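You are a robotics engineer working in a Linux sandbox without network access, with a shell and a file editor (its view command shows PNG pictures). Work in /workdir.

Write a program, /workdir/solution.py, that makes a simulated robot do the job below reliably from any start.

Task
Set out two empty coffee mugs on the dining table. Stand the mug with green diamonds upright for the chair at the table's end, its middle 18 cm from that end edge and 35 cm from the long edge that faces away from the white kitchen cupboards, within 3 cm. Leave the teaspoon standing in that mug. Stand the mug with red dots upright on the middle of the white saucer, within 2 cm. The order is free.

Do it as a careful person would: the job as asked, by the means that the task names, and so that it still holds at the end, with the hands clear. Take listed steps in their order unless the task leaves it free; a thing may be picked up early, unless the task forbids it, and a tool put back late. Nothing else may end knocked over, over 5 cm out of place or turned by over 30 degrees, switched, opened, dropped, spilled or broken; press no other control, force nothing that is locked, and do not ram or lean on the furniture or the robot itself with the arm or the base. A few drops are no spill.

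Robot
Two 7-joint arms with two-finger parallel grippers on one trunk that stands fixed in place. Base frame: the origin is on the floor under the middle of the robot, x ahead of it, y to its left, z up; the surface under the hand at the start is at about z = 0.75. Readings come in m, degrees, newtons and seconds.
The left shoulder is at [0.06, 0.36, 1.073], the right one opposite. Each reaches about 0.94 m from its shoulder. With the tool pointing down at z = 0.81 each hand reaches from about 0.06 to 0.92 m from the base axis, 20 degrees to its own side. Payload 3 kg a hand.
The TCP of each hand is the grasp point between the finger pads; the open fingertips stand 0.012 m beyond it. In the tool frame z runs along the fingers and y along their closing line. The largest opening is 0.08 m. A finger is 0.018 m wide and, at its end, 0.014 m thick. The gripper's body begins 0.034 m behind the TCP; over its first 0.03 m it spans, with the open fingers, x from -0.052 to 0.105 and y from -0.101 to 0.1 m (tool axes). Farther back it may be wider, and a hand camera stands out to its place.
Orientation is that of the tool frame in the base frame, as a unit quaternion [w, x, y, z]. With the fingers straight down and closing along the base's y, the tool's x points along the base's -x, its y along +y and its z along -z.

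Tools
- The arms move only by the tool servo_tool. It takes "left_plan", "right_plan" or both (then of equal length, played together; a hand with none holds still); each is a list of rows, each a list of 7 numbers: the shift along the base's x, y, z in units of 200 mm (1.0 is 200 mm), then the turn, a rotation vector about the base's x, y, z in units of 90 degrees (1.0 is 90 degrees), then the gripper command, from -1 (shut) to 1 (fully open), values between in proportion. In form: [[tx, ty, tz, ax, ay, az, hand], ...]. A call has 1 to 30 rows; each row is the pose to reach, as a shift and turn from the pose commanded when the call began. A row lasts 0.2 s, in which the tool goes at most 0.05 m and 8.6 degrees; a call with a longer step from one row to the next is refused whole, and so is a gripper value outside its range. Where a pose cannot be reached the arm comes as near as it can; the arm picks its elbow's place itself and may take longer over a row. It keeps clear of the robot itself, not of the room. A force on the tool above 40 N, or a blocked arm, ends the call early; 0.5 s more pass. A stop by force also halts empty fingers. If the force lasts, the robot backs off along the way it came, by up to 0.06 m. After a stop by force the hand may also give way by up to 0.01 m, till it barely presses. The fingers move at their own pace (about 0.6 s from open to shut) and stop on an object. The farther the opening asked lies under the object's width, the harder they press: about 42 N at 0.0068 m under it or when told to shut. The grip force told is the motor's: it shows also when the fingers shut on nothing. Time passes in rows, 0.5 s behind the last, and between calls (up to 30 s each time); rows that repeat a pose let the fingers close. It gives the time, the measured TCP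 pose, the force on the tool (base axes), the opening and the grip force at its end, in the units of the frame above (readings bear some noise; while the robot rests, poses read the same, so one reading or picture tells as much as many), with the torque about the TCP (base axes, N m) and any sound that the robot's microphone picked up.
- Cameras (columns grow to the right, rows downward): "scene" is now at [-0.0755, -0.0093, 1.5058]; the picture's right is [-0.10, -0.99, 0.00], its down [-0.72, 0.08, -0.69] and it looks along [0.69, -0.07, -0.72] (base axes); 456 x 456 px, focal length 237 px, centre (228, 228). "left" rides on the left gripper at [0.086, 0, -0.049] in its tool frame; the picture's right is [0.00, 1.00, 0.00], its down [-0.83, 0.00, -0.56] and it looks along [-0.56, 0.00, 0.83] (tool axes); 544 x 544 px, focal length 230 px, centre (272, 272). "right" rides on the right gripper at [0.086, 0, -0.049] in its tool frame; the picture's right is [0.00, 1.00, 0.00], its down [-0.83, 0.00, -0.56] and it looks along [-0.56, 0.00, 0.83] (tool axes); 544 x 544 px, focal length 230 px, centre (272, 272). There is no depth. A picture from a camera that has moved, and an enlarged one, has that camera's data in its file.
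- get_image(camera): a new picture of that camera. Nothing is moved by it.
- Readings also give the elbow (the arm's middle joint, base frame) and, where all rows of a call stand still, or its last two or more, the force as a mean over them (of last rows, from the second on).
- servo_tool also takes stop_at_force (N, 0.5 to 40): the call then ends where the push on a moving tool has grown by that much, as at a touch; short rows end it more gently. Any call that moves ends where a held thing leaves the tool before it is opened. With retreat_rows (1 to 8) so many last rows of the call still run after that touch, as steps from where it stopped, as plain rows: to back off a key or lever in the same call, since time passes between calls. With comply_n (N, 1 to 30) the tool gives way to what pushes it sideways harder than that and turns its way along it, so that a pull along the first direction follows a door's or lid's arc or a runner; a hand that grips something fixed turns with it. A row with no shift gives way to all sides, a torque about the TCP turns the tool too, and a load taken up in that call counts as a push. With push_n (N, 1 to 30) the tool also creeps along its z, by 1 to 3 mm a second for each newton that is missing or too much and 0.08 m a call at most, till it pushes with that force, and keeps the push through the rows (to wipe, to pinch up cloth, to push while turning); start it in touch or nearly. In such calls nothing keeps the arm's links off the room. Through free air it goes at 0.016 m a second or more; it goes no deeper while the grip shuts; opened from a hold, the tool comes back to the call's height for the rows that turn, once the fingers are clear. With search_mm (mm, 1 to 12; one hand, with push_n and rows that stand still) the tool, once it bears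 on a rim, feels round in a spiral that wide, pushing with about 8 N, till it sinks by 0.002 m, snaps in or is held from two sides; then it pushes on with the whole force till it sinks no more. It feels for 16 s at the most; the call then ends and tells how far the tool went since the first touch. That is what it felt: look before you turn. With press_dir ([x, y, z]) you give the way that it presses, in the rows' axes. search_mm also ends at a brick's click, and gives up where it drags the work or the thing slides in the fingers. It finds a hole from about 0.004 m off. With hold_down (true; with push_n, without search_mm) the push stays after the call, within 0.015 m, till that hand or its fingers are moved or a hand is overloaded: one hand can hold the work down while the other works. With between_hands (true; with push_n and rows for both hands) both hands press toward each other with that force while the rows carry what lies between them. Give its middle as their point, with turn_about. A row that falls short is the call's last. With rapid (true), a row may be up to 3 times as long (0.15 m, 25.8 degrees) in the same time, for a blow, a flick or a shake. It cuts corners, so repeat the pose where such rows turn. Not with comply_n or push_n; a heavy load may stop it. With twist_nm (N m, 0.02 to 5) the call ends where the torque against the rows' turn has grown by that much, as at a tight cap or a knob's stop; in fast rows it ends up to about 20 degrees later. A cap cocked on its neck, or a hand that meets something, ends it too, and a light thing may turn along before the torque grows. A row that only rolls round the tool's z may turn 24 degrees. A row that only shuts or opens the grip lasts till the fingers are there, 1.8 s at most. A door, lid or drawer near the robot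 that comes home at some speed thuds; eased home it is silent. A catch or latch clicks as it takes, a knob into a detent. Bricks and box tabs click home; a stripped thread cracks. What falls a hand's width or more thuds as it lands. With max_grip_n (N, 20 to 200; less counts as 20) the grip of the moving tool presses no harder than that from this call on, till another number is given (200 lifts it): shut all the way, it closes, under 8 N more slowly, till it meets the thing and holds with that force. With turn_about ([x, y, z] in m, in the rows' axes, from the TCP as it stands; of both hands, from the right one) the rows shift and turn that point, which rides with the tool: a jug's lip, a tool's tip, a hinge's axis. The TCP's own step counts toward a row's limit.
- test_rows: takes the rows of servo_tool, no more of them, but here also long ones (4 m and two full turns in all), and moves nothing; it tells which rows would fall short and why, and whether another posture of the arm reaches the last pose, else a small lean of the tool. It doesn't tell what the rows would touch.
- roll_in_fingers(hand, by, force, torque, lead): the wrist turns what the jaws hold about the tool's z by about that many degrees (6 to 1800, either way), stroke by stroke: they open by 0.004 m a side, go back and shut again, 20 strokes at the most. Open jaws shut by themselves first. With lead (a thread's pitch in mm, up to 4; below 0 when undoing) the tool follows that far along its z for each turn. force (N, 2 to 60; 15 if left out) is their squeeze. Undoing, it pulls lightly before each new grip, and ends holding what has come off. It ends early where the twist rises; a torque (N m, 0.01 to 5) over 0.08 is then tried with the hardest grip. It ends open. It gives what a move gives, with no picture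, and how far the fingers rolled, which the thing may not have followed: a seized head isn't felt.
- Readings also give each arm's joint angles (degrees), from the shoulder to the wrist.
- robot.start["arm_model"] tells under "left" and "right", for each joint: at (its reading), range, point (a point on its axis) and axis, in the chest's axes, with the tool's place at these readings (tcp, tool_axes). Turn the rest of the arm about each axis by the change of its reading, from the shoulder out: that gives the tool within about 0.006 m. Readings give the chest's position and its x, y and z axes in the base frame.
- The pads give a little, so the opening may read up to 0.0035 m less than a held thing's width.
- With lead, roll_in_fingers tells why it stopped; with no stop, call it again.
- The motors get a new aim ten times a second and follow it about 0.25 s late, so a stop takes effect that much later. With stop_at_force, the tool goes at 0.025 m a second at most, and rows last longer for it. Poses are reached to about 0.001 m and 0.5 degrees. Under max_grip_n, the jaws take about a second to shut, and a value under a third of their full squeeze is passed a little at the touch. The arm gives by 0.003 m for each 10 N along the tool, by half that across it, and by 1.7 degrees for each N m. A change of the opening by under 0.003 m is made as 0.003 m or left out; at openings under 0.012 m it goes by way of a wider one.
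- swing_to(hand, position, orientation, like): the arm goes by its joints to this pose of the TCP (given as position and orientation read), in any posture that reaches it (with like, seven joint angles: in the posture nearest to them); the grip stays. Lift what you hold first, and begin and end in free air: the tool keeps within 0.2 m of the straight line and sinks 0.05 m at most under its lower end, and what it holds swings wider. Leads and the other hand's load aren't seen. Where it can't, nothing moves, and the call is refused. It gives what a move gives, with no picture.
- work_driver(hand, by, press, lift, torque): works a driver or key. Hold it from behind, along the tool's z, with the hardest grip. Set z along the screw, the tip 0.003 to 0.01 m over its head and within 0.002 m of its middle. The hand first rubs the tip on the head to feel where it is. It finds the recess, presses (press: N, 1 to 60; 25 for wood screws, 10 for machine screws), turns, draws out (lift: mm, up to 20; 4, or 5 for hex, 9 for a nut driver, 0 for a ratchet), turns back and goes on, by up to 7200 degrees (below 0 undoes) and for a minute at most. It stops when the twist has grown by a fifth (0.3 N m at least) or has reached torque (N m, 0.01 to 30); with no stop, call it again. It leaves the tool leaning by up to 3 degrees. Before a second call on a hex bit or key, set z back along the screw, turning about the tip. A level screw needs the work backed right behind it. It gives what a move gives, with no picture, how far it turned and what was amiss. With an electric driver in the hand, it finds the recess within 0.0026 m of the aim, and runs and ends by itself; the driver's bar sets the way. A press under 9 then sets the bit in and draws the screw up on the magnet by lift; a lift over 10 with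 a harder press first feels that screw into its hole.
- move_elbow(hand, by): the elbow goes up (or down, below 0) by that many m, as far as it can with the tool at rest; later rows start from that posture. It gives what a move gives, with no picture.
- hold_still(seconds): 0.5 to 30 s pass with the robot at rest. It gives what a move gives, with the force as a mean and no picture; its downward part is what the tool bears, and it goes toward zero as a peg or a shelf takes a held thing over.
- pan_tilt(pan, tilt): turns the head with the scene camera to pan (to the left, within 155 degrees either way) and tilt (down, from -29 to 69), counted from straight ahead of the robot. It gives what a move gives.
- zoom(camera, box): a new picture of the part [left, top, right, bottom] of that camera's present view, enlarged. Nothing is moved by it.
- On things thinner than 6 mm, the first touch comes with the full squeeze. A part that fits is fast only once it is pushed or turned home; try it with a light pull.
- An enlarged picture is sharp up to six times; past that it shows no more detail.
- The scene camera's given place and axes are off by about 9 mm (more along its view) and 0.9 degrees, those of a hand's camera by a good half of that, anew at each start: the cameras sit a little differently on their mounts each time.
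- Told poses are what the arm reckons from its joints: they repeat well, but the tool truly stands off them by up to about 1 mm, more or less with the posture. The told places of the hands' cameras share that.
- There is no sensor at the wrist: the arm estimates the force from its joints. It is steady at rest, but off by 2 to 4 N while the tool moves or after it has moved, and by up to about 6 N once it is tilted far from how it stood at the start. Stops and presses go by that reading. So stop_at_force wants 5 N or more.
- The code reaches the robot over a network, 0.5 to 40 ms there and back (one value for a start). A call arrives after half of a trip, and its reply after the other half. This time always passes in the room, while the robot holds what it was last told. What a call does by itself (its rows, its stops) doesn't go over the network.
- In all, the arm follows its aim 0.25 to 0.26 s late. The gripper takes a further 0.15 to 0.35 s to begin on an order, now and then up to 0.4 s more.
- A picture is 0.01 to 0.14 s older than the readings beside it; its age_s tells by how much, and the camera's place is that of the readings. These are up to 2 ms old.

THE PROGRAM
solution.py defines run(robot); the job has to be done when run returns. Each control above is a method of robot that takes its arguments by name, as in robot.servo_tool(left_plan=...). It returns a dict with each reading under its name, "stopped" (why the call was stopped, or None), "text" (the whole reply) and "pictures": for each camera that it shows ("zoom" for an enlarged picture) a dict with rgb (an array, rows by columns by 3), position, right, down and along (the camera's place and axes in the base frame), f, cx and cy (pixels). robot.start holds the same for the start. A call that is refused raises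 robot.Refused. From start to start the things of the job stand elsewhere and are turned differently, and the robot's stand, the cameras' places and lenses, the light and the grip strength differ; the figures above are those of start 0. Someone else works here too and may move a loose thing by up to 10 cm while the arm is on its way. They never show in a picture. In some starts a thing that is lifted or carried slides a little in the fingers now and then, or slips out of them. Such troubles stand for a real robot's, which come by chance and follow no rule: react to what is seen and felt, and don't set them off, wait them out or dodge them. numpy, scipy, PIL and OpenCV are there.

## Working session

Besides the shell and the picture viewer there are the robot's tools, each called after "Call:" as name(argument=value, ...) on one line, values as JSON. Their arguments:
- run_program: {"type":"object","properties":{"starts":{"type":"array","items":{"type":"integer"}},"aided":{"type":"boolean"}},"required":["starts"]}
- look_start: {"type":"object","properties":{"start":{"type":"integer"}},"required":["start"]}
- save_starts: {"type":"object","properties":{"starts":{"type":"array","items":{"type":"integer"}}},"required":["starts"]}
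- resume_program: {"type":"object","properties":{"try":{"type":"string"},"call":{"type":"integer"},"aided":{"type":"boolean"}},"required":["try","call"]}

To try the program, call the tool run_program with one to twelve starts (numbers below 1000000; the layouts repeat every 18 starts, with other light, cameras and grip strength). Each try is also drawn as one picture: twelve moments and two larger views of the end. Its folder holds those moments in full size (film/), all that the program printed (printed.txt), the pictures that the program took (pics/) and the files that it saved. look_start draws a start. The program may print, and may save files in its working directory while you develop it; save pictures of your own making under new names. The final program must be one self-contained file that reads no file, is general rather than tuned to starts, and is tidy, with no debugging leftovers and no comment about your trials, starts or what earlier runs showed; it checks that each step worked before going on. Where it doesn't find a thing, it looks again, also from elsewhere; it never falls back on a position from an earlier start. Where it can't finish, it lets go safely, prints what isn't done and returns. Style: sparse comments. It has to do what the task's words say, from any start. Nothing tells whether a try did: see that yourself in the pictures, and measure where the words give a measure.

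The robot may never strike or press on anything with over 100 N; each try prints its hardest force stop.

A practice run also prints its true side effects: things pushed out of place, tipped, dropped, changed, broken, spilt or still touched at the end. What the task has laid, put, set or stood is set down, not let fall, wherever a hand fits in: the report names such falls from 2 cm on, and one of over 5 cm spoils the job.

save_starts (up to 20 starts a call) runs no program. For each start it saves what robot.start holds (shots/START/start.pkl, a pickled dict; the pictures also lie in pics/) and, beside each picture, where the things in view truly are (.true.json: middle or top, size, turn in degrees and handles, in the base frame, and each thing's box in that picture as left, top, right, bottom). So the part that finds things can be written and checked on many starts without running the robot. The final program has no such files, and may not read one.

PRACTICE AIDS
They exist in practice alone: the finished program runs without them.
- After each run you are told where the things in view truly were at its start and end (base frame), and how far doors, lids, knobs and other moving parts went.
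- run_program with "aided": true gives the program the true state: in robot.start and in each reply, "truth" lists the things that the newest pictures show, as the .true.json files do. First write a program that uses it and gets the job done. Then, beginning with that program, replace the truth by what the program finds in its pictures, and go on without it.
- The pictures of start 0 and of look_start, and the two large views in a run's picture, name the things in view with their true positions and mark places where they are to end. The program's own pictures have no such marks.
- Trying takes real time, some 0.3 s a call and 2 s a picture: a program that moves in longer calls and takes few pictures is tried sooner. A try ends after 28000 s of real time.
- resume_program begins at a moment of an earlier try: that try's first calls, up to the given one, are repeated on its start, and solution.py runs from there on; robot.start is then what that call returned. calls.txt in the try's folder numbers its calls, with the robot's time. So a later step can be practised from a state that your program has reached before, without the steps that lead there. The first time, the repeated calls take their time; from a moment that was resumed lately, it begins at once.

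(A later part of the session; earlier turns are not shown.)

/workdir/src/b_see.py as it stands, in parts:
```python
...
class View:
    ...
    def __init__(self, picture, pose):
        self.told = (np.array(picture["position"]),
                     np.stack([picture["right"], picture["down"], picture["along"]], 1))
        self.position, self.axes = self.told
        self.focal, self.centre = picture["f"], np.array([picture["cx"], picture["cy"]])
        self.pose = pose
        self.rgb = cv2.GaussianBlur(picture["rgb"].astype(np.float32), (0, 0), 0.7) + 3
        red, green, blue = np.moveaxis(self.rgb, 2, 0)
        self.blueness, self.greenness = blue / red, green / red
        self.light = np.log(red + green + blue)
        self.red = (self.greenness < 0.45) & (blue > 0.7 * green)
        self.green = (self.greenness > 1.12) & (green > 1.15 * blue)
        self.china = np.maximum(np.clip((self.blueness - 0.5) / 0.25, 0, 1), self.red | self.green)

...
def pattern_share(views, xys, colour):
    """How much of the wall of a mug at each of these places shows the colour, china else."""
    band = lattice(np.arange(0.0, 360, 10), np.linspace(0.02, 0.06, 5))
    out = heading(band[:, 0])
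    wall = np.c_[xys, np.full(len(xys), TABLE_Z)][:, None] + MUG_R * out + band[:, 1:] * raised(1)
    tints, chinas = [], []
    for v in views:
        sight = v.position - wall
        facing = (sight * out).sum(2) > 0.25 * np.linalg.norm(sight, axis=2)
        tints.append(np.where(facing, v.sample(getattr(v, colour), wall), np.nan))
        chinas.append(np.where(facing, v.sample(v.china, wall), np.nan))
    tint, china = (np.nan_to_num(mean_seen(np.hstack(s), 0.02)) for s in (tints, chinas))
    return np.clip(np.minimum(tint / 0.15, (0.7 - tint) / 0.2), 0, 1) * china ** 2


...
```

View /tmp/m.png

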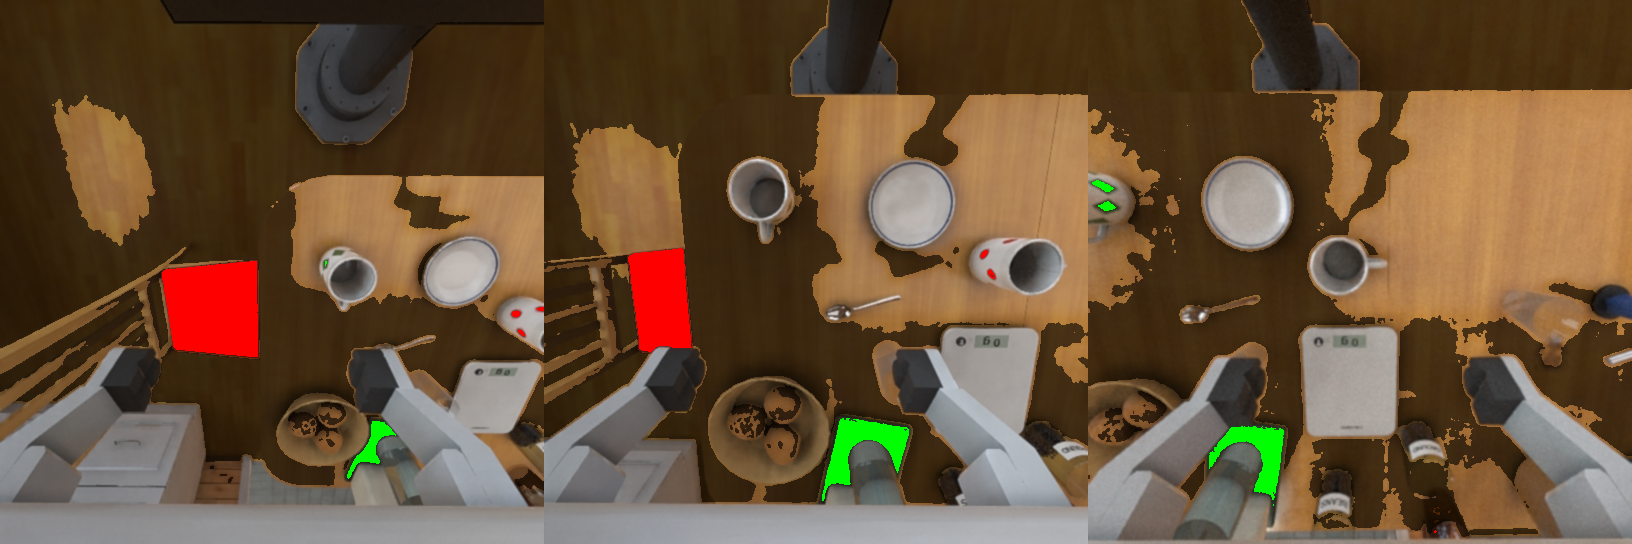

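```bash
cd /workdir; python3 - <<'E'
s=open('src/b_see.py').read()
s=s.replace("self.red = (self.greenness < 0.45) & (blue > 0.7 * green)","self.red = (self.greenness < 0.6) & (blue > 0.75 * green)")
s=s.replace("self.green = (self.greenness > 1.12) & (green > 1.15 * blue)","self.green = (self.greenness > 1.02) & (green > 1.15 * blue)")
s=s.replace("np.minimum(tint / 0.15, (0.7 - tint) / 0.2)","np.minimum(tint / 0.06, (0.7 - tint) / 0.2)")
open('src/b_see.py','w').write(s)
E
cat src/a_head.py src/b_see.py > see.py; python3 t_see.py $(seq 0 17)
```

```text
0 sau [-1.5  4.5] 0.74 dia [-0.5  1. ] 0.84 0.78 0 [0. 0.] 0.88 dot [-1.  0.] 0.81 0.77 2 [-0.5 -1. ] 0.79 tab [-194.5    2.8] 0.5 [9.7 6.8] sp [-2.   1.5] 0 0.63 [0.5 0.5] 1 0.55 5
1 sau [4. 0.] 0.55 dia [2.  0.5] 0.79 0.6 0 [1. 0.] 0.88 dot [ 0.  -1.5] 0.68 0.79 2 [ 0.  -0.5] 0.64 tab [-198.    0.] 0.0 [8.5 6. ] sp [-0.5 -0.5] 0 0.66 [ 0.5 -2.5] 0 0.61 5
2 sau [-1.5  2. ] 0.53 dia [0.  0.5] 0.56 0.74 0 [1.5 0. ] 0.87 dot [0.5 1. ] 0.75 0.84 2 [0.5 0.5] 0.68 tab [9.5 0.6] 0.5 [ 9.  12.3] sp [-0.5  1.5] 1 0.61 [ 2.  -1.5] 1 0.59 5
3 sau [4. 0.] 0.67 dia [ 2.5 -0.5] 0.74 0.71 0 [ 1. -1.] 0.84 dot [ 1. -2.] 0.8 0.73 2 [ 1. -1.] 0.67 tab [11.9  0.6] 0.5 [ 9.3 12.5] sp [ 0.  -2.5] -1 0.57 [1.5 0. ] -2 0.52 4
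4 sau [-3.  1.] 0.89 dia [-1.   0.5] 0.81 0.67 0 [-0.5  0. ] 0.86 dot [-1.  0.] 0.82 0.76 2 [0.5 0. ] 0.49 tab [-198.   -2.] 0.0 [9.8 6.6] sp [-1.5  0.5] 0 0.7 [-0.5  2.5] 0 0.46 5
5 sau [5.5 2.5] 0.64 dia [1.5 2. ] 0.82 0.72 0 [2.  0.5] 0.88 dot [2.  2.5] 0.73 0.76 -130 [2.  0.5] 0.51 tab [-144.    0.] 0.0 [10.9  8.5] sp [2.  3.5] 0 0.63 [0.5 1.5] 1 0.53 5
6 sau [-0.5 -1. ] 0.81 dia [-1.5 -1.5] 0.64 0.71 0 [-1.5 -0.5] 0.9 dot [ 0.  -0.5] 0.69 0.52 -2 [1.5 0. ] 0.65 tab [-150.    0.] 0.0 [11.8  6.6] sp [249.5 182. ] -121 0.55 [235.5 168. ] -132 0.0 5
7 sau [0. 0.] 0.65 dia [ 1.  -0.5] 0.58 0.75 0 [ 1.  -0.5] 0.89 dot [ 0.5 -2. ] 0.82 0.9 2 [-1. -1.] 0.63 tab [-248.5    0.8] 0.5 [8.8 5.7] sp [-0.5 -1.5] 1 0.63 [-0.5  1.5] 1 0.53 5
8 sau [3.5 3.5] 0.55 dia [-1. -1.] 0.52 0.61 4 [ 0.  -0.5] 0.84 dot [1.5 3.5] 0.7 0.69 -66 [2.5 0.5] 0.63 tab [-153.7    0.4] -1.0 [8. 8.] sp [0.  1.5] -1 0.63 [-1.5  0. ] -1 0.49 5
9 sau [-1. -2.] 0.61 dia [ 1.5 -4. ] 0.67 0.79 0 [-0.5 -1. ] 0.88 dot [ 1.5 -3.5] 0.71 0.72 -102 [ 1.5 -0.5] 0.82 tab [-249.2 -198.8] -0.5 [10.4  6.5] sp [104. 281.] 103 0.54 [ 95. 291.] 114 0.26 5
10 sau [ 7.5 -4. ] 0.52 dia [ 2.5 -1. ] 0.79 0.32 0 [ 2.  -0.5] 0.88 dot [ 2.5 -3. ] 0.66 0.72 -90 [1. 1.] 0.76 tab [12.8  4.1] 1.0 [ 7.3 11.1] sp [ 4.  -2.5] 2 0.58 [ 1.5 -1.5] 1 0.51 5
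11 sau [-1.  -2.5] 0.72 dia [-1.5  1.5] 0.78 0.74 0 [0.  0.5] 0.88 dot [-0.5 -2. ] 0.76 0.67 2 [1.  0.5] 0.8 tab [-200.    4.] 0.0 [9.7 6.6] sp [0. 1.] 0 0.45 [1.  1.5] 0 0.65 5
12 sau [ 3.  -1.5] 0.83 dia [-0.5  0.5] 0.77 0.59 0 [0.5 0. ] 0.88 dot [0.  0.5] 0.78 0.81 2 [0.5 0. ] 0.83 tab [-249.2 -154.8] -0.5 [9.6 5. ] sp [-0.5 -1. ] -1 0.6 [-1.5  1. ] 0 0.51 5
13 sau [ 3.  -0.5] 0.78 dia [ 0.5 -0.5] 0.76 0.73 0 [ 0.5 -0.5] 0.88 dot [-1. -1.] 0.8 0.75 2 [ 1.5 -0.5] 0.8 tab [-150.    2.] 0.0 [8.5 6.4] sp [-1. -1.] 0 0.63 [2.  0.5] 0 0.51 5
14 sau [0.  2.5] 0.65 dia [-2.   1.5] 0.76 0.76 0 [0.  0.5] 0.9 dot [-0.5  1. ] 0.63 0.7 2 [2.  0.5] 0.8 tab [0.1 1.4] -0.5 [ 8.1 12.3] sp [-0.5  4.5] 1 0.61 [-3.   1.5] 0 0.6 5
15 sau [-1.5 -4. ] 0.51 dia [-1.  -0.5] 0.69 0.7 0 [0. 0.] 0.89 dot [ 0.  -1.5] 0.78 0.83 2 [0. 0.] 0.66 tab [8.4 3. ] 0.5 [ 9.2 10.9] sp [-1.  -0.5] 0 0.47 [ 0. -1.] 0 0.58 5
16 sau [0.  2.5] 0.61 dia [-1.5  0.5] 0.86 0.59 0 [0. 0.] 0.89 dot [0.  2.5] 0.7 0.52 -58 [2.5 1.5] 0.56 tab [-197.6    2.8] 0.5 [10.1  7.4] sp [-0.5  2. ] 0 0.69 [-0.5  1. ] -1 0.54 5
17 sau [-1.   0.5] 0.73 dia [-0.5  0.5] 0.75 0.69 0 [0.5 0. ] 0.88 dot [-0.5  0. ] 0.9 0.78 2 [0. 0.] 0.81 tab [-196.    -3.2] 0.5 [10.4  6.8] sp [-0.5  2. ] -1 0.65 [0.5 2.5] -2 0.6 5
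```

```bash
cd /workdir && ls && cat src/a_head.py src/b_see.py
```

```text
base.py
data.py
dump.py
mont.py
pics
runs
see.py
shots
solution.py
src
start0
t_see.py
"""Sets out two mugs and a teaspoon on the dining table.

The hand cameras survey the table before every step; the next step follows from what they show.
A pose is [x, y, z, yaw, pitch, roll] in metres and degrees, with zero angles for fingers down.
"""
from dataclasses import dataclass, field, replace
from itertools import product

import cv2
import numpy as np
from scipy import ndimage
from scipy.optimize import least_squares
from scipy.spatial import cKDTree
from scipy.spatial.transform import Rotation

TABLE_Z = 0.75
FROM_END, FROM_SIDE = 0.18, 0.35
MUG_R, MUG_H, MUG_WALL, MUG_FLOOR, HANDLE_R = 0.040, 0.088, 0.005, 0.009, 0.072
SAUCER_R, SAUCER_H = 0.070, 0.020
# The teaspoon from handle end to tip: place along it, half width, height when it lies.
SPOON = np.array([
    [-0.069, 0.0030, 0.002], [-0.047, 0.0037, 0.003], [-0.020, 0.0032, 0.007],
    [0.016, 0.0022, 0.013], [0.024, 0.0025, 0.012], [0.029, 0.0090, 0.010],
    [0.037, 0.0130, 0.009], [0.047, 0.0145, 0.009], [0.057, 0.0125, 0.009],
    [0.065, 0.0080, 0.009], [0.070, 0.0035, 0.009]])
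FINGERS_DOWN = np.diag([-1.0, 1.0, -1.0])


class Setback(Exception):
    """A step did not work out; the table has to be surveyed again."""


def heading(degrees):
    a = np.radians(degrees)
    return np.stack([np.cos(a), np.sin(a), np.zeros_like(a)], -1)


def point(xy, height=0.0):
    return np.array([xy[0], xy[1], TABLE_Z + height])


def raised(height):
    return np.array([0.0, 0.0, height])


def distance(a, b):
    return float(np.linalg.norm(np.asarray(a)[:2] - np.asarray(b)[:2]))


def wrapped(degrees):
    return (degrees + 180.0) % 360.0 - 180.0


def lattice(*axes):
    return np.stack(np.meshgrid(*axes, indexing="ij"), -1).reshape(-1, len(axes))


def frame(yaw, pitch=0.0, roll=0.0):
    return Rotation.from_euler("ZXY", [yaw, roll, pitch], degrees=True).as_matrix()


def tool_axes(pose):
    return frame(*pose[3:]) @ FINGERS_DOWN


def pose_of(position, axes, near_yaw):
    yaw, roll, pitch = Rotation.from_matrix(axes @ FINGERS_DOWN).as_euler("ZXY", degrees=True)
    return np.array([*position, near_yaw + wrapped(yaw - near_yaw), pitch, roll])


def lifted(pose, height):
    return pose + [0, 0, height, 0, 0, 0]


def placed(points, pose):
    return pose[:3] + points @ tool_axes(pose).T


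# ---------------------------------------------------------------- seeing

@dataclass
class Mug:
    xy: np.ndarray
    handle: float
    foot: float = 0.0

    def points(self):
        wall = [MUG_R * heading(a) + raised(z)
                for a in range(0, 360, 12) for z in np.linspace(0, MUG_H, 10)]
        ear = [r * heading(self.handle) + raised(z)
               for r in np.linspace(0, HANDLE_R, 9) for z in np.linspace(0.02, 0.075, 7)]
        return point(self.xy, self.foot) + np.array(wall + ear)


@dataclass
class Spoon:
    xy: np.ndarray
    yaw: float

    def points(self):
        return point(self.xy) + spoon_outline(0.0) @ frame(self.yaw).T


def spoon_outline(margin, scale=1.0):
    """Points along both sides of the spoon, in its own frame."""
    along = np.r_[np.linspace(-0.066, 0.02, 18), np.linspace(0.027, 0.068, 12)]
    half = np.interp(along, SPOON[:, 0], SPOON[:, 1]) * scale + margin
    height = np.interp(along, SPOON[:, 0], SPOON[:, 2])
    return np.vstack([np.c_[along, half, height], np.c_[along, -half, height]])


class View:
    """A hand camera's picture, with the colour measures that tell things from wood."""
    FINGER_ROW = 335

    def __init__(self, picture, pose):
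        self.told = (np.array(picture["position"]),
                     np.stack([picture["right"], picture["down"], picture["along"]], 1))
        self.position, self.axes = self.told
        self.focal, self.centre = picture["f"], np.array([picture["cx"], picture["cy"]])
        self.pose = pose
        self.rgb = cv2.GaussianBlur(picture["rgb"].astype(np.float32), (0, 0), 0.7) + 3
        red, green, blue = np.moveaxis(self.rgb, 2, 0)
        self.blueness, self.greenness = blue / red, green / red
        self.light = np.log(red + green + blue)
        self.red = (self.greenness < 0.6) & (blue > 0.75 * green)
        self.green = (self.greenness > 1.02) & (green > 1.15 * blue)
        self.china = np.maximum(np.clip((self.blueness - 0.5) / 0.25, 0, 1), self.red | self.green)

    def remount(self, mount):
        position, axes = self.told
        self.position = position + axes @ mount[:3]
        self.axes = axes @ Rotation.from_rotvec(mount[3:]).as_matrix()
        return self

    def project(self, points):
        local = (points - self.position) @ self.axes
        return self.focal * local[..., :2] / np.maximum(local[..., 2:], 1e-3) + self.centre

    def sample(self, image, points):
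        """The image's values at these points; NaN outside the part clear of the fingers."""
        column, row = np.moveaxis(self.project(points) - 0.5, -1, 0)
        return ndimage.map_coordinates(image[:self.FINGER_ROW].astype(np.float32), [row, column],
                                       order=1, cval=np.nan)

    def plan_view(self, image, xs, ys, height, outside=0.0):
        """The image as it falls on a level grid."""
        basis = np.array([[0, xs[1] - xs[0], xs[0]], [ys[1] - ys[0], 0, ys[0]],
                          [0, 0, TABLE_Z + height]])
        basis[:, 2] -= self.position
        lens = np.array([[self.focal, 0, self.centre[0] - 0.5],
                         [0, self.focal, self.centre[1] - 0.5], [0, 0, 1]])
        mapping = lens @ self.axes.T @ basis
        plan = cv2.warpPerspective(image.astype(np.float32), mapping, (len(ys), len(xs)),
                                   flags=cv2.INTER_LINEAR | cv2.WARP_INVERSE_MAP,
                                   borderValue=outside)
        depth = (mapping[2, 0] * np.arange(len(ys)) + mapping[2, 1] * np.arange(len(xs))[:, None]
                 + mapping[2, 2])
        return np.where(depth > 0.02, plan, outside)

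    def wood(self):
        """Pixels that show bare wood, without even a glass in front of it."""
        blueness = cv2.GaussianBlur(self.blueness, (0, 0), 0.8)
        woody = (self.greenness > 0.5) & (self.greenness < 0.85)
        ahead = lattice(np.linspace(0.5, 0.95, 30), np.linspace(-0.3, 0.4, 40), [TABLE_Z])
        usual = np.nanpercentile(self.sample(np.where(woody, blueness, 1.0), ahead), 15)
        return woody & (blueness < min(usual, 0.28) + 0.055)

    def oddness(self, depth):
        """How much each pixel stands out from its surroundings, as mirror-like steel does."""
        size = int(0.03 * self.focal / depth) * 2 + 1
        around = cv2.medianBlur(np.clip(self.rgb, 0, 255).astype(np.uint8), size) + 1.0
        light = np.abs(self.light - np.log(around.sum(2))) / 0.45
        tint = (self.blueness - around[..., 2] / around[..., 0]) / 0.25
        return np.clip(np.maximum(light, tint), 0, 1)


def mean_seen(values, least=0.3):
    """Mean over the last axis of what is in view; NaN where too little is."""
    seen = np.isfinite(values)
    mean = np.where(seen, values, 0).sum(-1) / np.maximum(seen.sum(-1), 1)
    return np.where(seen.mean(-1) >= least, mean, np.nan)


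def over_views(scores):
    return np.nan_to_num(mean_seen(np.stack(scores, -1), 0.01))


def climb(score, guess, stages):
    """Coarse-to-fine grid search; a stage is (reach, step) with one value for each unknown."""
    best, value = np.array(guess, float), 0.0
    for stage, (reach, step) in enumerate(stages):
        trials = best + lattice(*[np.arange(-r, r + s / 2, s) for r, s in zip(reach, step)])
        values = score(trials, stage)
        best, value = trials[np.argmax(values)], float(values.max())
    return best, value


def peaks(score, xs, ys, count, apart):
    score = score.copy()
    for _ in range(count):
        i, j = np.unravel_index(np.argmax(score), score.shape)
        if score[i, j] <= 0:
            return
        yield (i, j), np.array([xs[i], ys[j]])
        score[np.hypot(xs[:, None] - xs[i], ys - ys[j]) < apart] = 0


def camera_mount(views):
    """Shift and turn of a hand camera on its mount, from where the open finger pads show."""
    brightest = np.max([v.rgb.max(2) / np.median(v.rgb[:300].max(2)) for v in views], 0)
    dark = cv2.morphologyEx((brightest < 0.55).astype(np.uint8), cv2.MORPH_OPEN, np.ones((5, 5)))
    _, _, stats, middles = cv2.connectedComponentsWithStats(dark)
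    middles = middles[(stats[:, 4] > 1000) & (stats[:, 4] < 4500)] + 0.5
    view = views[0].remount(np.zeros(6))
    pads = placed(np.array([[-0.0005, -0.045, 0.0035], [-0.0005, 0.045, 0.0035]]), view.pose)
    gaps = np.linalg.norm(view.project(pads)[:, None] - middles, axis=2)
    if not len(middles) or gaps.min(1).max() > 60:
        return None
    seen = middles[gaps.argmin(1)]
    spread = np.array([0.003, 0.003, 0.005, 0.007, 0.007, 0.007])

    def misfit(x):
        return np.r_[2 * (view.remount(x * spread).project(pads) - seen).ravel(), x]
    return least_squares(misfit, np.zeros(6)).x * spread


GRID_X, GRID_Y = np.arange(0.25, 1.15, 0.005), np.arange(-0.6, 0.65, 0.005)
LEVELS = np.arange(0.005, 0.33, 0.01)


def standing_space(views):
    """Voxels [x, y, level] through which no view sees wood and that stand on the table."""
    woods = [v.wood() for v in views]
    solid = np.stack([
        np.max([v.plan_view(w, GRID_X, GRID_Y, z) for v, w in zip(views, woods)], 0) < 0.7
        for z in LEVELS], -1)
    solid = ndimage.binary_opening(solid, np.ones((2, 2, 1)))
    rooted = np.cumprod(solid, 2).astype(bool)
    return solid & ndimage.binary_dilation(rooted, np.ones((5, 5, 1)))


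def disc(radius):
    span = np.arange(-20, 21) * 0.005
    return np.hypot(span[:, None], span) <= radius


def step_across(view, image, inner, outer):
    return view.sample(image, inner) - view.sample(image, outer)


RING_STAGES = [((0.016, 0.016), (0.002, 0.002)), ((0.003, 0.003), (0.0005, 0.0005))]


def fit_saucer(views, guess):
    ring = heading(np.arange(0.0, 360, 6))

    def score(trials, stage):
        gap = (0.005, 0.003)[stage]
        middle = np.c_[trials, np.full(len(trials), TABLE_Z + SAUCER_H)][:, None]
        return over_views([mean_seen(step_across(
            v, v.china, middle + (SAUCER_R - gap) * ring, middle + (SAUCER_R + gap) * ring))
            for v in views])
    return climb(score, guess, RING_STAGES)


def find_saucer(views):
    china = np.min([v.plan_view(v.china, GRID_X, GRID_Y, SAUCER_H, 1.0) for v in views], 0)
    inner, outer = disc(0.064) & ~disc(0.045), disc(0.09) & ~disc(0.076)
    score = cv2.filter2D(china, -1, inner / inner.sum() - outer / outer.sum())
    fits = [fit_saucer(views, xy) for _, xy in peaks(score, GRID_X, GRID_Y, 3, 0.05)]
    xy, support = max(fits, key=lambda fit: fit[1], default=(None, 0))
    return xy if support > 0.45 else None


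def fit_mug(views, guess, foot=0.0):
    """Fits rim and flanks of an upright mug; gives its axis and how well the edges agree."""
    ring = heading(np.arange(0.0, 360, 7.5))
    top = raised(MUG_H - 0.001)

    def score(trials, stage):
        base = np.c_[trials, np.full(len(trials), TABLE_Z + foot)][:, None]
        scores = []
        for v in views:
            away = point(guess, foot) + top - v.position
            gap = max((0.003, 0.0012)[stage], 1.5 * np.linalg.norm(away) / v.focal)
            bearing = np.degrees(np.arctan2(away[1], away[0]))
            graze = np.degrees(np.arccos(min(MUG_R / np.hypot(*away[:2]), 1.0)))
            far = ring[ring @ heading(bearing) >= -np.cos(np.radians(graze)) - 1e-6]
            flanks = heading(bearing + 180 + np.repeat([-graze, graze], 6))
            rise = np.tile(np.linspace(0.3, 0.9, 6), 2)[:, None] * top
            out = np.vstack([far, flanks])
            edge = base + MUG_R * out + np.vstack([np.tile(top, (len(far), 1)), rise])
            outline = step_across(v, v.china, edge - gap * out, edge + gap * out)
            lip = base + top + (MUG_R - MUG_WALL + 0.001) * ring
            hollow = np.clip(step_across(v, v.light, lip + gap * ring, lip - gap * ring), -0.3, 0.3)
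            scores.append(0.65 * mean_seen(outline) + 0.35 * mean_seen(hollow) / 0.3)
        return over_views(scores)
    return climb(score, guess, RING_STAGES)


def pattern_share(views, xys, colour):
    """How much of the wall of a mug at each of these places shows the colour, china else."""
    band = lattice(np.arange(0.0, 360, 10), np.linspace(0.02, 0.06, 5))
    out = heading(band[:, 0])
    wall = np.c_[xys, np.full(len(xys), TABLE_Z)][:, None] + MUG_R * out + band[:, 1:] * raised(1)
    tints, chinas = [], []
    for v in views:
        sight = v.position - wall
        facing = (sight * out).sum(2) > 0.25 * np.linalg.norm(sight, axis=2)
        tints.append(np.where(facing, v.sample(getattr(v, colour), wall), np.nan))
        chinas.append(np.where(facing, v.sample(v.china, wall), np.nan))
    tint, china = (np.nan_to_num(mean_seen(np.hstack(s), 0.02)) for s in (tints, chinas))
    return np.clip(np.minimum(tint / 0.06, (0.7 - tint) / 0.2), 0, 1) * china ** 2


def handle_bearing(views, xy):
    bearings = np.arange(0.0, 360, 4)
    loop = np.array([[0.052, 0.071], [0.06, 0.069], [0.066, 0.062], [0.068, 0.052], [0.065, 0.04]])

    def china_at(turn):
        ear = point(xy) + heading(bearings + turn)[:, None] * loop[:, :1] + loop[:, 1:] * raised(1)
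        return np.stack([v.sample(v.china, ear) for v in views], -1)
    everywhere = np.nan_to_num(china_at(0), nan=1.0).min(2).mean(1)
    contrast = china_at(0) - (china_at(-14) + china_at(14)) / 2
    score = everywhere + np.nan_to_num(mean_seen(contrast.reshape(len(bearings), -1), 0.05))
    return bearings[np.argmax(ndimage.gaussian_filter1d(score, 1, mode="wrap"))]


def find_mug(views, space, colour):
    cells = np.argwhere(ndimage.binary_erosion(space[..., 3:7].all(2), disc(0.025)))
    score = np.zeros(space.shape[:2])
    score[tuple(cells.T)] = pattern_share(views, np.c_[GRID_X[cells[:, 0]], GRID_Y[cells[:, 1]]],
                                          colour)
    best, most = None, 0.0
    for _, guess in peaks(score, GRID_X, GRID_Y, 6, 0.02):
        xy, support = fit_mug(views, guess)
        share = pattern_share(views, xy[None], colour)[0]
        if support > 0.3 and share > 0.3 and support * share > most:
            best, most = xy, support * share
    return None if best is None else Mug(best, handle_bearing(views, best))


def spoon_support(view, oddness, origins, axes):
    """How well spoons in these frames match the picture."""
    def mean(shape):
        values = view.sample(oddness, origins[:, None] + shape @ axes.transpose(0, 2, 1))
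        bowl = shape[:, 0] > 0.025
        return mean_seen(values[:, bowl], 0.6), mean_seen(values[:, ~bowl], 0.15)
    gap = 0.002 + 1.5 * np.linalg.norm(origins[0] - view.position) / view.focal
    ends = np.array([[0.07 + gap, 0, 0.009]] * 4 + [[-0.069 - gap, 0, 0.002]] * 3)
    inside = mean(np.vstack([spoon_outline(0, 0.3), spoon_outline(0, 0.85)]))
    outside = mean(np.vstack([spoon_outline(gap), ends]))
    return (inside[0] - outside[0] + inside[1] - outside[1]) / 2


def fit_spoon(views, guess):
    odd = [v.oddness(np.linalg.norm(point(guess.xy) - v.position)) for v in views]

    def score(trials, stage):
        origins = np.c_[trials[:, :2], np.full(len(trials), TABLE_Z)]
        axes = Rotation.from_euler("z", trials[:, 2:], degrees=True).as_matrix()
        return over_views([spoon_support(v, o, origins, axes) for v, o in zip(views, odd)])
    best, support = climb(score, [*guess.xy, guess.yaw], [
        ((0.012, 0.012, 9), (0.002, 0.002, 3)), ((0.002, 0.002, 2.25), (0.0005, 0.0005, 0.75))])
    return Spoon(best[:2], best[2]), support


def find_spoon(views, table):
    cell = 0.002
    xs, ys = np.arange(0.28, 1.0, cell), np.arange(-0.55, 0.5, cell)
    plans = [v.plan_view(v.oddness(v.position[2] - TABLE_Z)[:v.FINGER_ROW], xs, ys, 0.008, np.nan)
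             for v in views]
    odd = over_views(plans).astype(np.float32)
    yaws = np.arange(0.0, 360, 6)

    def response(shape, yaw):
        kernel = np.zeros((91, 91), np.float32)
        np.add.at(kernel, tuple(np.rint((shape @ frame(yaw).T)[:, :2] / cell + 45).astype(int).T), 1)
        return np.maximum(cv2.filter2D(odd, -1, kernel / len(shape)), 0)
    core, around = np.vstack([spoon_outline(0, 0), spoon_outline(0, 0.6)]), spoon_outline(0.009)
    bowl = core[:, 0] > 0.025
    scores = np.array([np.sqrt(response(core[bowl], a) * response(core[~bowl], a))
                       - response(around, a) for a in yaws])
    on_table = table.inset(lattice(xs, ys)).reshape(odd.shape) > 0
    fits = [fit_spoon(views, Spoon(xy, yaws[scores[:, i, j].argmax()]))
            for (i, j), xy in peaks(scores.max(0) * on_table, xs, ys, 4, 0.04)]
    return max(fits, key=lambda fit: fit[1], default=(None, 0))


@dataclass
class Table:
    """The near long edge and the end edge, each as its offset along its inward normal."""
    yaw: float
    side: float
    end: float

    def inset(self, xy):
        local = np.asarray(xy)[..., :2] @ frame(self.yaw)[:2, :2]
        return np.minimum(local[..., 0] - self.side, local[..., 1] - self.end)

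    def spot(self, from_side, from_end):
        return frame(self.yaw)[:2, :2] @ [self.side + from_side, self.end + from_end]


def edge_strength(views, lines, normal):
    """The colour step across each line, as the views agree on it at the table's height."""
    strengths = []
    for v in views:
        steps = [mean_seen(np.clip(step_across(v, image, lines + 0.004 * normal,
                                               lines - 0.004 * normal) / full, -1, 1), 0.4)
                 for image, full in ((v.blueness, 0.06), (v.greenness, 0.06), (v.light, 0.2))]
        strengths.append(np.sqrt(np.linalg.norm(steps, axis=0)))
    return np.nan_to_num(mean_seen(np.stack(strengths, -1), 1.5 / len(views))) ** 2


def find_table(views, things):
    """Finds the two edges as the strongest straight steps beyond the things on the table."""
    def strongest(yaws, axis, offsets, span):
        found = []
        for yaw in yaws:
            normal, along = frame(yaw).T[[axis, 1 - axis]]
            lines = offsets[:, None, None] * normal + span[:, None] * along + raised(TABLE_Z)
            strength = edge_strength(views, lines, normal)
            found.append((strength.max(), yaw, offsets[strength.argmax()]))
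        return max(found)
    low = np.min(things, 0)
    side_strength, yaw, side = strongest(np.arange(-12, 12.1, 0.5), 0,
                                         np.arange(0.2, low[0], 0.002), np.linspace(-0.2, 0.4, 60))
    end_strength, _, end = strongest([yaw], 1, np.arange(-0.7, low[1] - 0.03, 0.002),
                                     side + np.linspace(0.12, 0.45, 60))
    return Table(yaw, side, end), (side_strength, end_strength)
```

```bash
cd /workdir && cat base.py data.py t_see.py && cat solution.py && nproc
```

```text
import numpy as np, pickle, time
from scipy.spatial.transform import Rotation as Rot
def quat_R(q): return Rot.from_quat([q[1],q[2],q[3],q[0]]).as_matrix()
def R_quat(R):
    x,y,z,w=Rot.from_matrix(R).as_quat(); return [float(w),float(x),float(y),float(z)]
DOWN=np.diag([-1.,1,-1])
def tool(yaw=0,pitch=0,roll=0):
    return Rot.from_euler('z',yaw,degrees=True).as_matrix()@Rot.from_euler('yx',[pitch,roll],degrees=True).as_matrix()@DOWN
class B:
    def __init__(s,robot):
        s.r=robot; s.last=robot.start; s.g={'left':1.,'right':1.}; s.log=[]
    def pose(s,h): return np.array(s.last[h+'_position']),quat_R(s.last[h+'_orientation'])
    def move(s,h,p,R=None,g=None,step=0.04,**kw):
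        for _ in range(5):
            p0,R0=s.pose(h)
            if R is None: R=R0
            if g is not None: s.g[h]=g
            d=np.array(p)-p0; w=Rot.from_matrix(R@R0.T).as_rotvec(degrees=True)
            n=max(1,int(np.ceil(max(np.linalg.norm(d)/step,np.linalg.norm(w)/7))))
            rows=[[*(d*k/n/0.2),*(w*k/n/90),s.g[h]] for k in range(1,min(n,30)+1)]
            s.last=s.r.servo_tool(**{h+'_plan':[[float(x) for x in r] for r in rows]},**kw)
            if n<=30 or s.last['stopped']: break
        return s.last
    def pic(s,c,tag=''):
        r=s.r.get_image(camera=c); p=dict(r['pictures'][c]); p['tag']=tag; p['cam']=c; p['read']={k:v for k,v in s.last.items() if k not in('pictures','text')}; p['truth']=r.get('truth'); s.log.append(p); return r
    def zoom(s,c,box,tag=''):
        r=s.r.zoom(camera=c,box=box); p=dict(r['pictures']['zoom']); p['tag']=tag; p['cam']=c; p['read']={k:v for k,v in s.last.items() if k not in('pictures','text')}; s.log.append(p); return r
    def save(s): pickle.dump(s.log,open('log.pkl','wb'))
import pickle,glob,numpy as np,cv2
def load(s):
    f=glob.glob(f'/workdir/runs/00[56]_start{s}/log.pkl')[0]
    L=pickle.load(open(f,'rb')); T=L[0]['T0']
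    top=np.array(T['east half dining table top']['top'][:2])
    G={'top':top}
    for n,k in(('diamond mug','diamond'),('dotted mug','dotted')):
        a=np.radians(T[n]['yaw']); G[k]=np.array(T[n]['centre'][:2])-0.016*np.array([np.cos(a),np.sin(a)]); G[k+'_yaw']=T[n]['yaw']
    G['saucer']=np.array(T['saucer']['centre'][:2]); G['spoon']=np.array(T['teaspoon']['centre'][:2]); G['spoon_yaw']=T['teaspoon']['yaw']
    G['glass']=top+[-0.11,-0.33]
    return L,G
def start(s): return pickle.load(open(f'/workdir/shots/{s}/start.pkl','rb'))
def tile(ims,cols,out,bgr=False):
    ims=[np.dstack([i]*3) if i.ndim==2 else i for i in ims]
    h=max(i.shape[0] for i in ims); w=max(i.shape[1] for i in ims)
    W=np.zeros((h*((len(ims)+cols-1)//cols),w*cols,3),np.uint8)
    for k,i in enumerate(ims): W[h*(k//cols):h*(k//cols)+i.shape[0],w*(k%cols):w*(k%cols)+i.shape[1]]=np.clip(i,0,255)
    cv2.imwrite(out,W if bgr else W[...,::-1])
import sys,time,warnings; from data import *; import see; from see import *; from base import quat_R
np.set_printoptions(precision=1,suppress=True,linewidth=200)
def views(L):
    V=[]
    for p in L:
        h=p['cam']
        if h=='scene': continue
        v=View(p,pose_of(p['read'][h+'_position'],quat_R(p['read'][h+'_orientation']),0)); v.h=h; v.tag=p['tag']; V.append(v)
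    for h in('left','right'):
        m=camera_mount([v for v in V[:6] if v.h==h]); assert m is not None
        for v in V:
            if v.h==h: v.remount(m)
    return V
if __name__=='__main__':
  o=[]
  for s in map(int,sys.argv[1:]):
    L,G=load(s); t=time.time(); V=views(L); S=V[:6]
    sp=standing_space(S); sa=find_saucer(S); out=[s]
    out+=['sau',(sa-G['saucer'])*1e3,round(fit_saucer(S,sa)[1],2)]
    M=[]
    for n,c,k in(('diamond','green',6),('dotted','red',7)):
        m=find_mug(S,sp,c); M.append(m.xy); xy,su=fit_mug([V[k]],m.xy)
        out+=[n[:3],(m.xy-G[n])*1e3,round(fit_mug(S,m.xy)[1],2),round(pattern_share(S,m.xy[None],c)[0],2),int(wrapped(m.handle-G[n+'_yaw'])),(xy-G[n])*1e3,round(su,2)]
    T,st=find_table(S,[sa]+M); out+=['tab',(T.spot(.35,.18)-G['top']-[-.21,-.52])*1e3,T.yaw,np.array(st)*10]
    q,su=find_spoon(S,T); q2,su2=fit_spoon([V[8]],q)
    out+=['sp',(q.xy-G['spoon'])*1e3,int(wrapped(q.yaw-G['spoon_yaw'])),round(su,2),(q2.xy-G['spoon'])*1e3,int(wrapped(q2.yaw-G['spoon_yaw'])),round(su2,2),round(time.time()-t)]
    print(*out)
    H=(sp*(LEVELS+.005)).max(2); im=cv2.applyColorMap(np.clip(H/0.2*255,0,255).astype(np.uint8),cv2.COLORMAP_JET); im[H==0]=0
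    g=G['glass']; cv2.circle(im,(int((g[1]+.6)/.005),int((g[0]-.25)/.005)),7,(255,255,255),1)
    o.append(cv2.resize(im[::-1,::-1],None,fx=1.5,fy=1.5,interpolation=cv2.INTER_NEAREST))
  tile(o,4,'/tmp/m.png',True)
import numpy as np, pickle, time
from scipy.spatial.transform import Rotation as Rot
def quat_R(q): return Rot.from_quat([q[1],q[2],q[3],q[0]]).as_matrix()
def R_quat(R):
    x,y,z,w=Rot.from_matrix(R).as_quat(); return [float(w),float(x),float(y),float(z)]
DOWN=np.diag([-1.,1,-1])
def tool(yaw=0,pitch=0,roll=0):
    return Rot.from_euler('z',yaw,degrees=True).as_matrix()@Rot.from_euler('yx',[pitch,roll],degrees=True).as_matrix()@DOWN
class B:
    def __init__(s,robot):
        s.r=robot; s.last=robot.start; s.g={'left':1.,'right':1.}; s.log=[]
    def pose(s,h): return np.array(s.last[h+'_position']),quat_R(s.last[h+'_orientation'])
    def move(s,h,p,R=None,g=None,step=0.04,**kw):
        for _ in range(5):
            p0,R0=s.pose(h)
            if R is None: R=R0
            if g is not None: s.g[h]=g
            d=np.array(p)-p0; w=Rot.from_matrix(R@R0.T).as_rotvec(degrees=True)
            n=max(1,int(np.ceil(max(np.linalg.norm(d)/step,np.linalg.norm(w)/7))))
            rows=[[*(d*k/n/0.2),*(w*k/n/90),s.g[h]] for k in range(1,min(n,30)+1)]
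            s.last=s.r.servo_tool(**{h+'_plan':[[float(x) for x in r] for r in rows]},**kw)
            if n<=30 or s.last['stopped']: break
        return s.last
    def pic(s,c,tag=''):
        r=s.r.get_image(camera=c); p=dict(r['pictures'][c]); p['tag']=tag; p['cam']=c; p['read']={k:v for k,v in s.last.items() if k not in('pictures','text')}; p['truth']=r.get('truth'); s.log.append(p); return r
    def zoom(s,c,box,tag=''):
        r=s.r.zoom(camera=c,box=box); p=dict(r['pictures']['zoom']); p['tag']=tag; p['cam']=c; p['read']={k:v for k,v in s.last.items() if k not in('pictures','text')}; s.log.append(p); return r
    def save(s): pickle.dump(s.log,open('log.pkl','wb'))
def pr(t,r,h):
    s=[x for x in r.get('truth',[]) if x['name']=='teaspoon']
    print(t,(r['stopped'] or '')[:50],r[h+'_position'],r[h+'_gripper_width'],r[h+'_grasp_force'],[(x['centre'],x['yaw'],x['tilt'],x['foot_top_z']) for x in s])
def run(robot):
    b=B(robot)
    T={t['name']:t for t in robot.start['truth']}
    h='right'
    b.move('left',[0.5,0.35,1.1],tool())
    t=T['teaspoon']; a=np.radians(t['yaw']); d=np.array([np.cos(a),np.sin(a),0])
    R=tool(t['yaw']-180,30)
    g=np.r_[t['centre'][:2],0.75+0.012*np.cos(np.radians(30))+0.009*np.sin(np.radians(30))]-d*0.040
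    b.move(h,g+[0,0,0.2],tool(-45,0))
    b.move(h,g+[0,0,0.12],R,g=-0.3)
    b.pic(h,'spoon')
    pr('low',b.move(h,g+[0,0,0.012],step=0.02,stop_at_force=10),h)
    pr('touch',b.move(h,g+[0,0,0.001],step=0.002),h)
    pr('close',b.move(h,b.pose(h)[0],g=-1),h)
    b.pic(h,'closed')
    for z in (0.005,0.015,0.03,0.06,0.1,0.16):
        pr('lift',b.move(h,g+[0,0,z],step=0.01),h)
    b.pic(h,'held')
    pr('m',b.move(h,[0.6,-0.1,1.0],step=0.02),h)
    pr('m',b.move(h,[0.6,-0.1,1.0],tool(0,30)),h)
    b.move('left',[0.55,0.12,1.05],tool(-90,-40)); b.pic('left','side'); b.zoom('left',[152,120,392,360],'side')
    pr('s',robot.hold_still(seconds=1),h)
    b.save()
2
```

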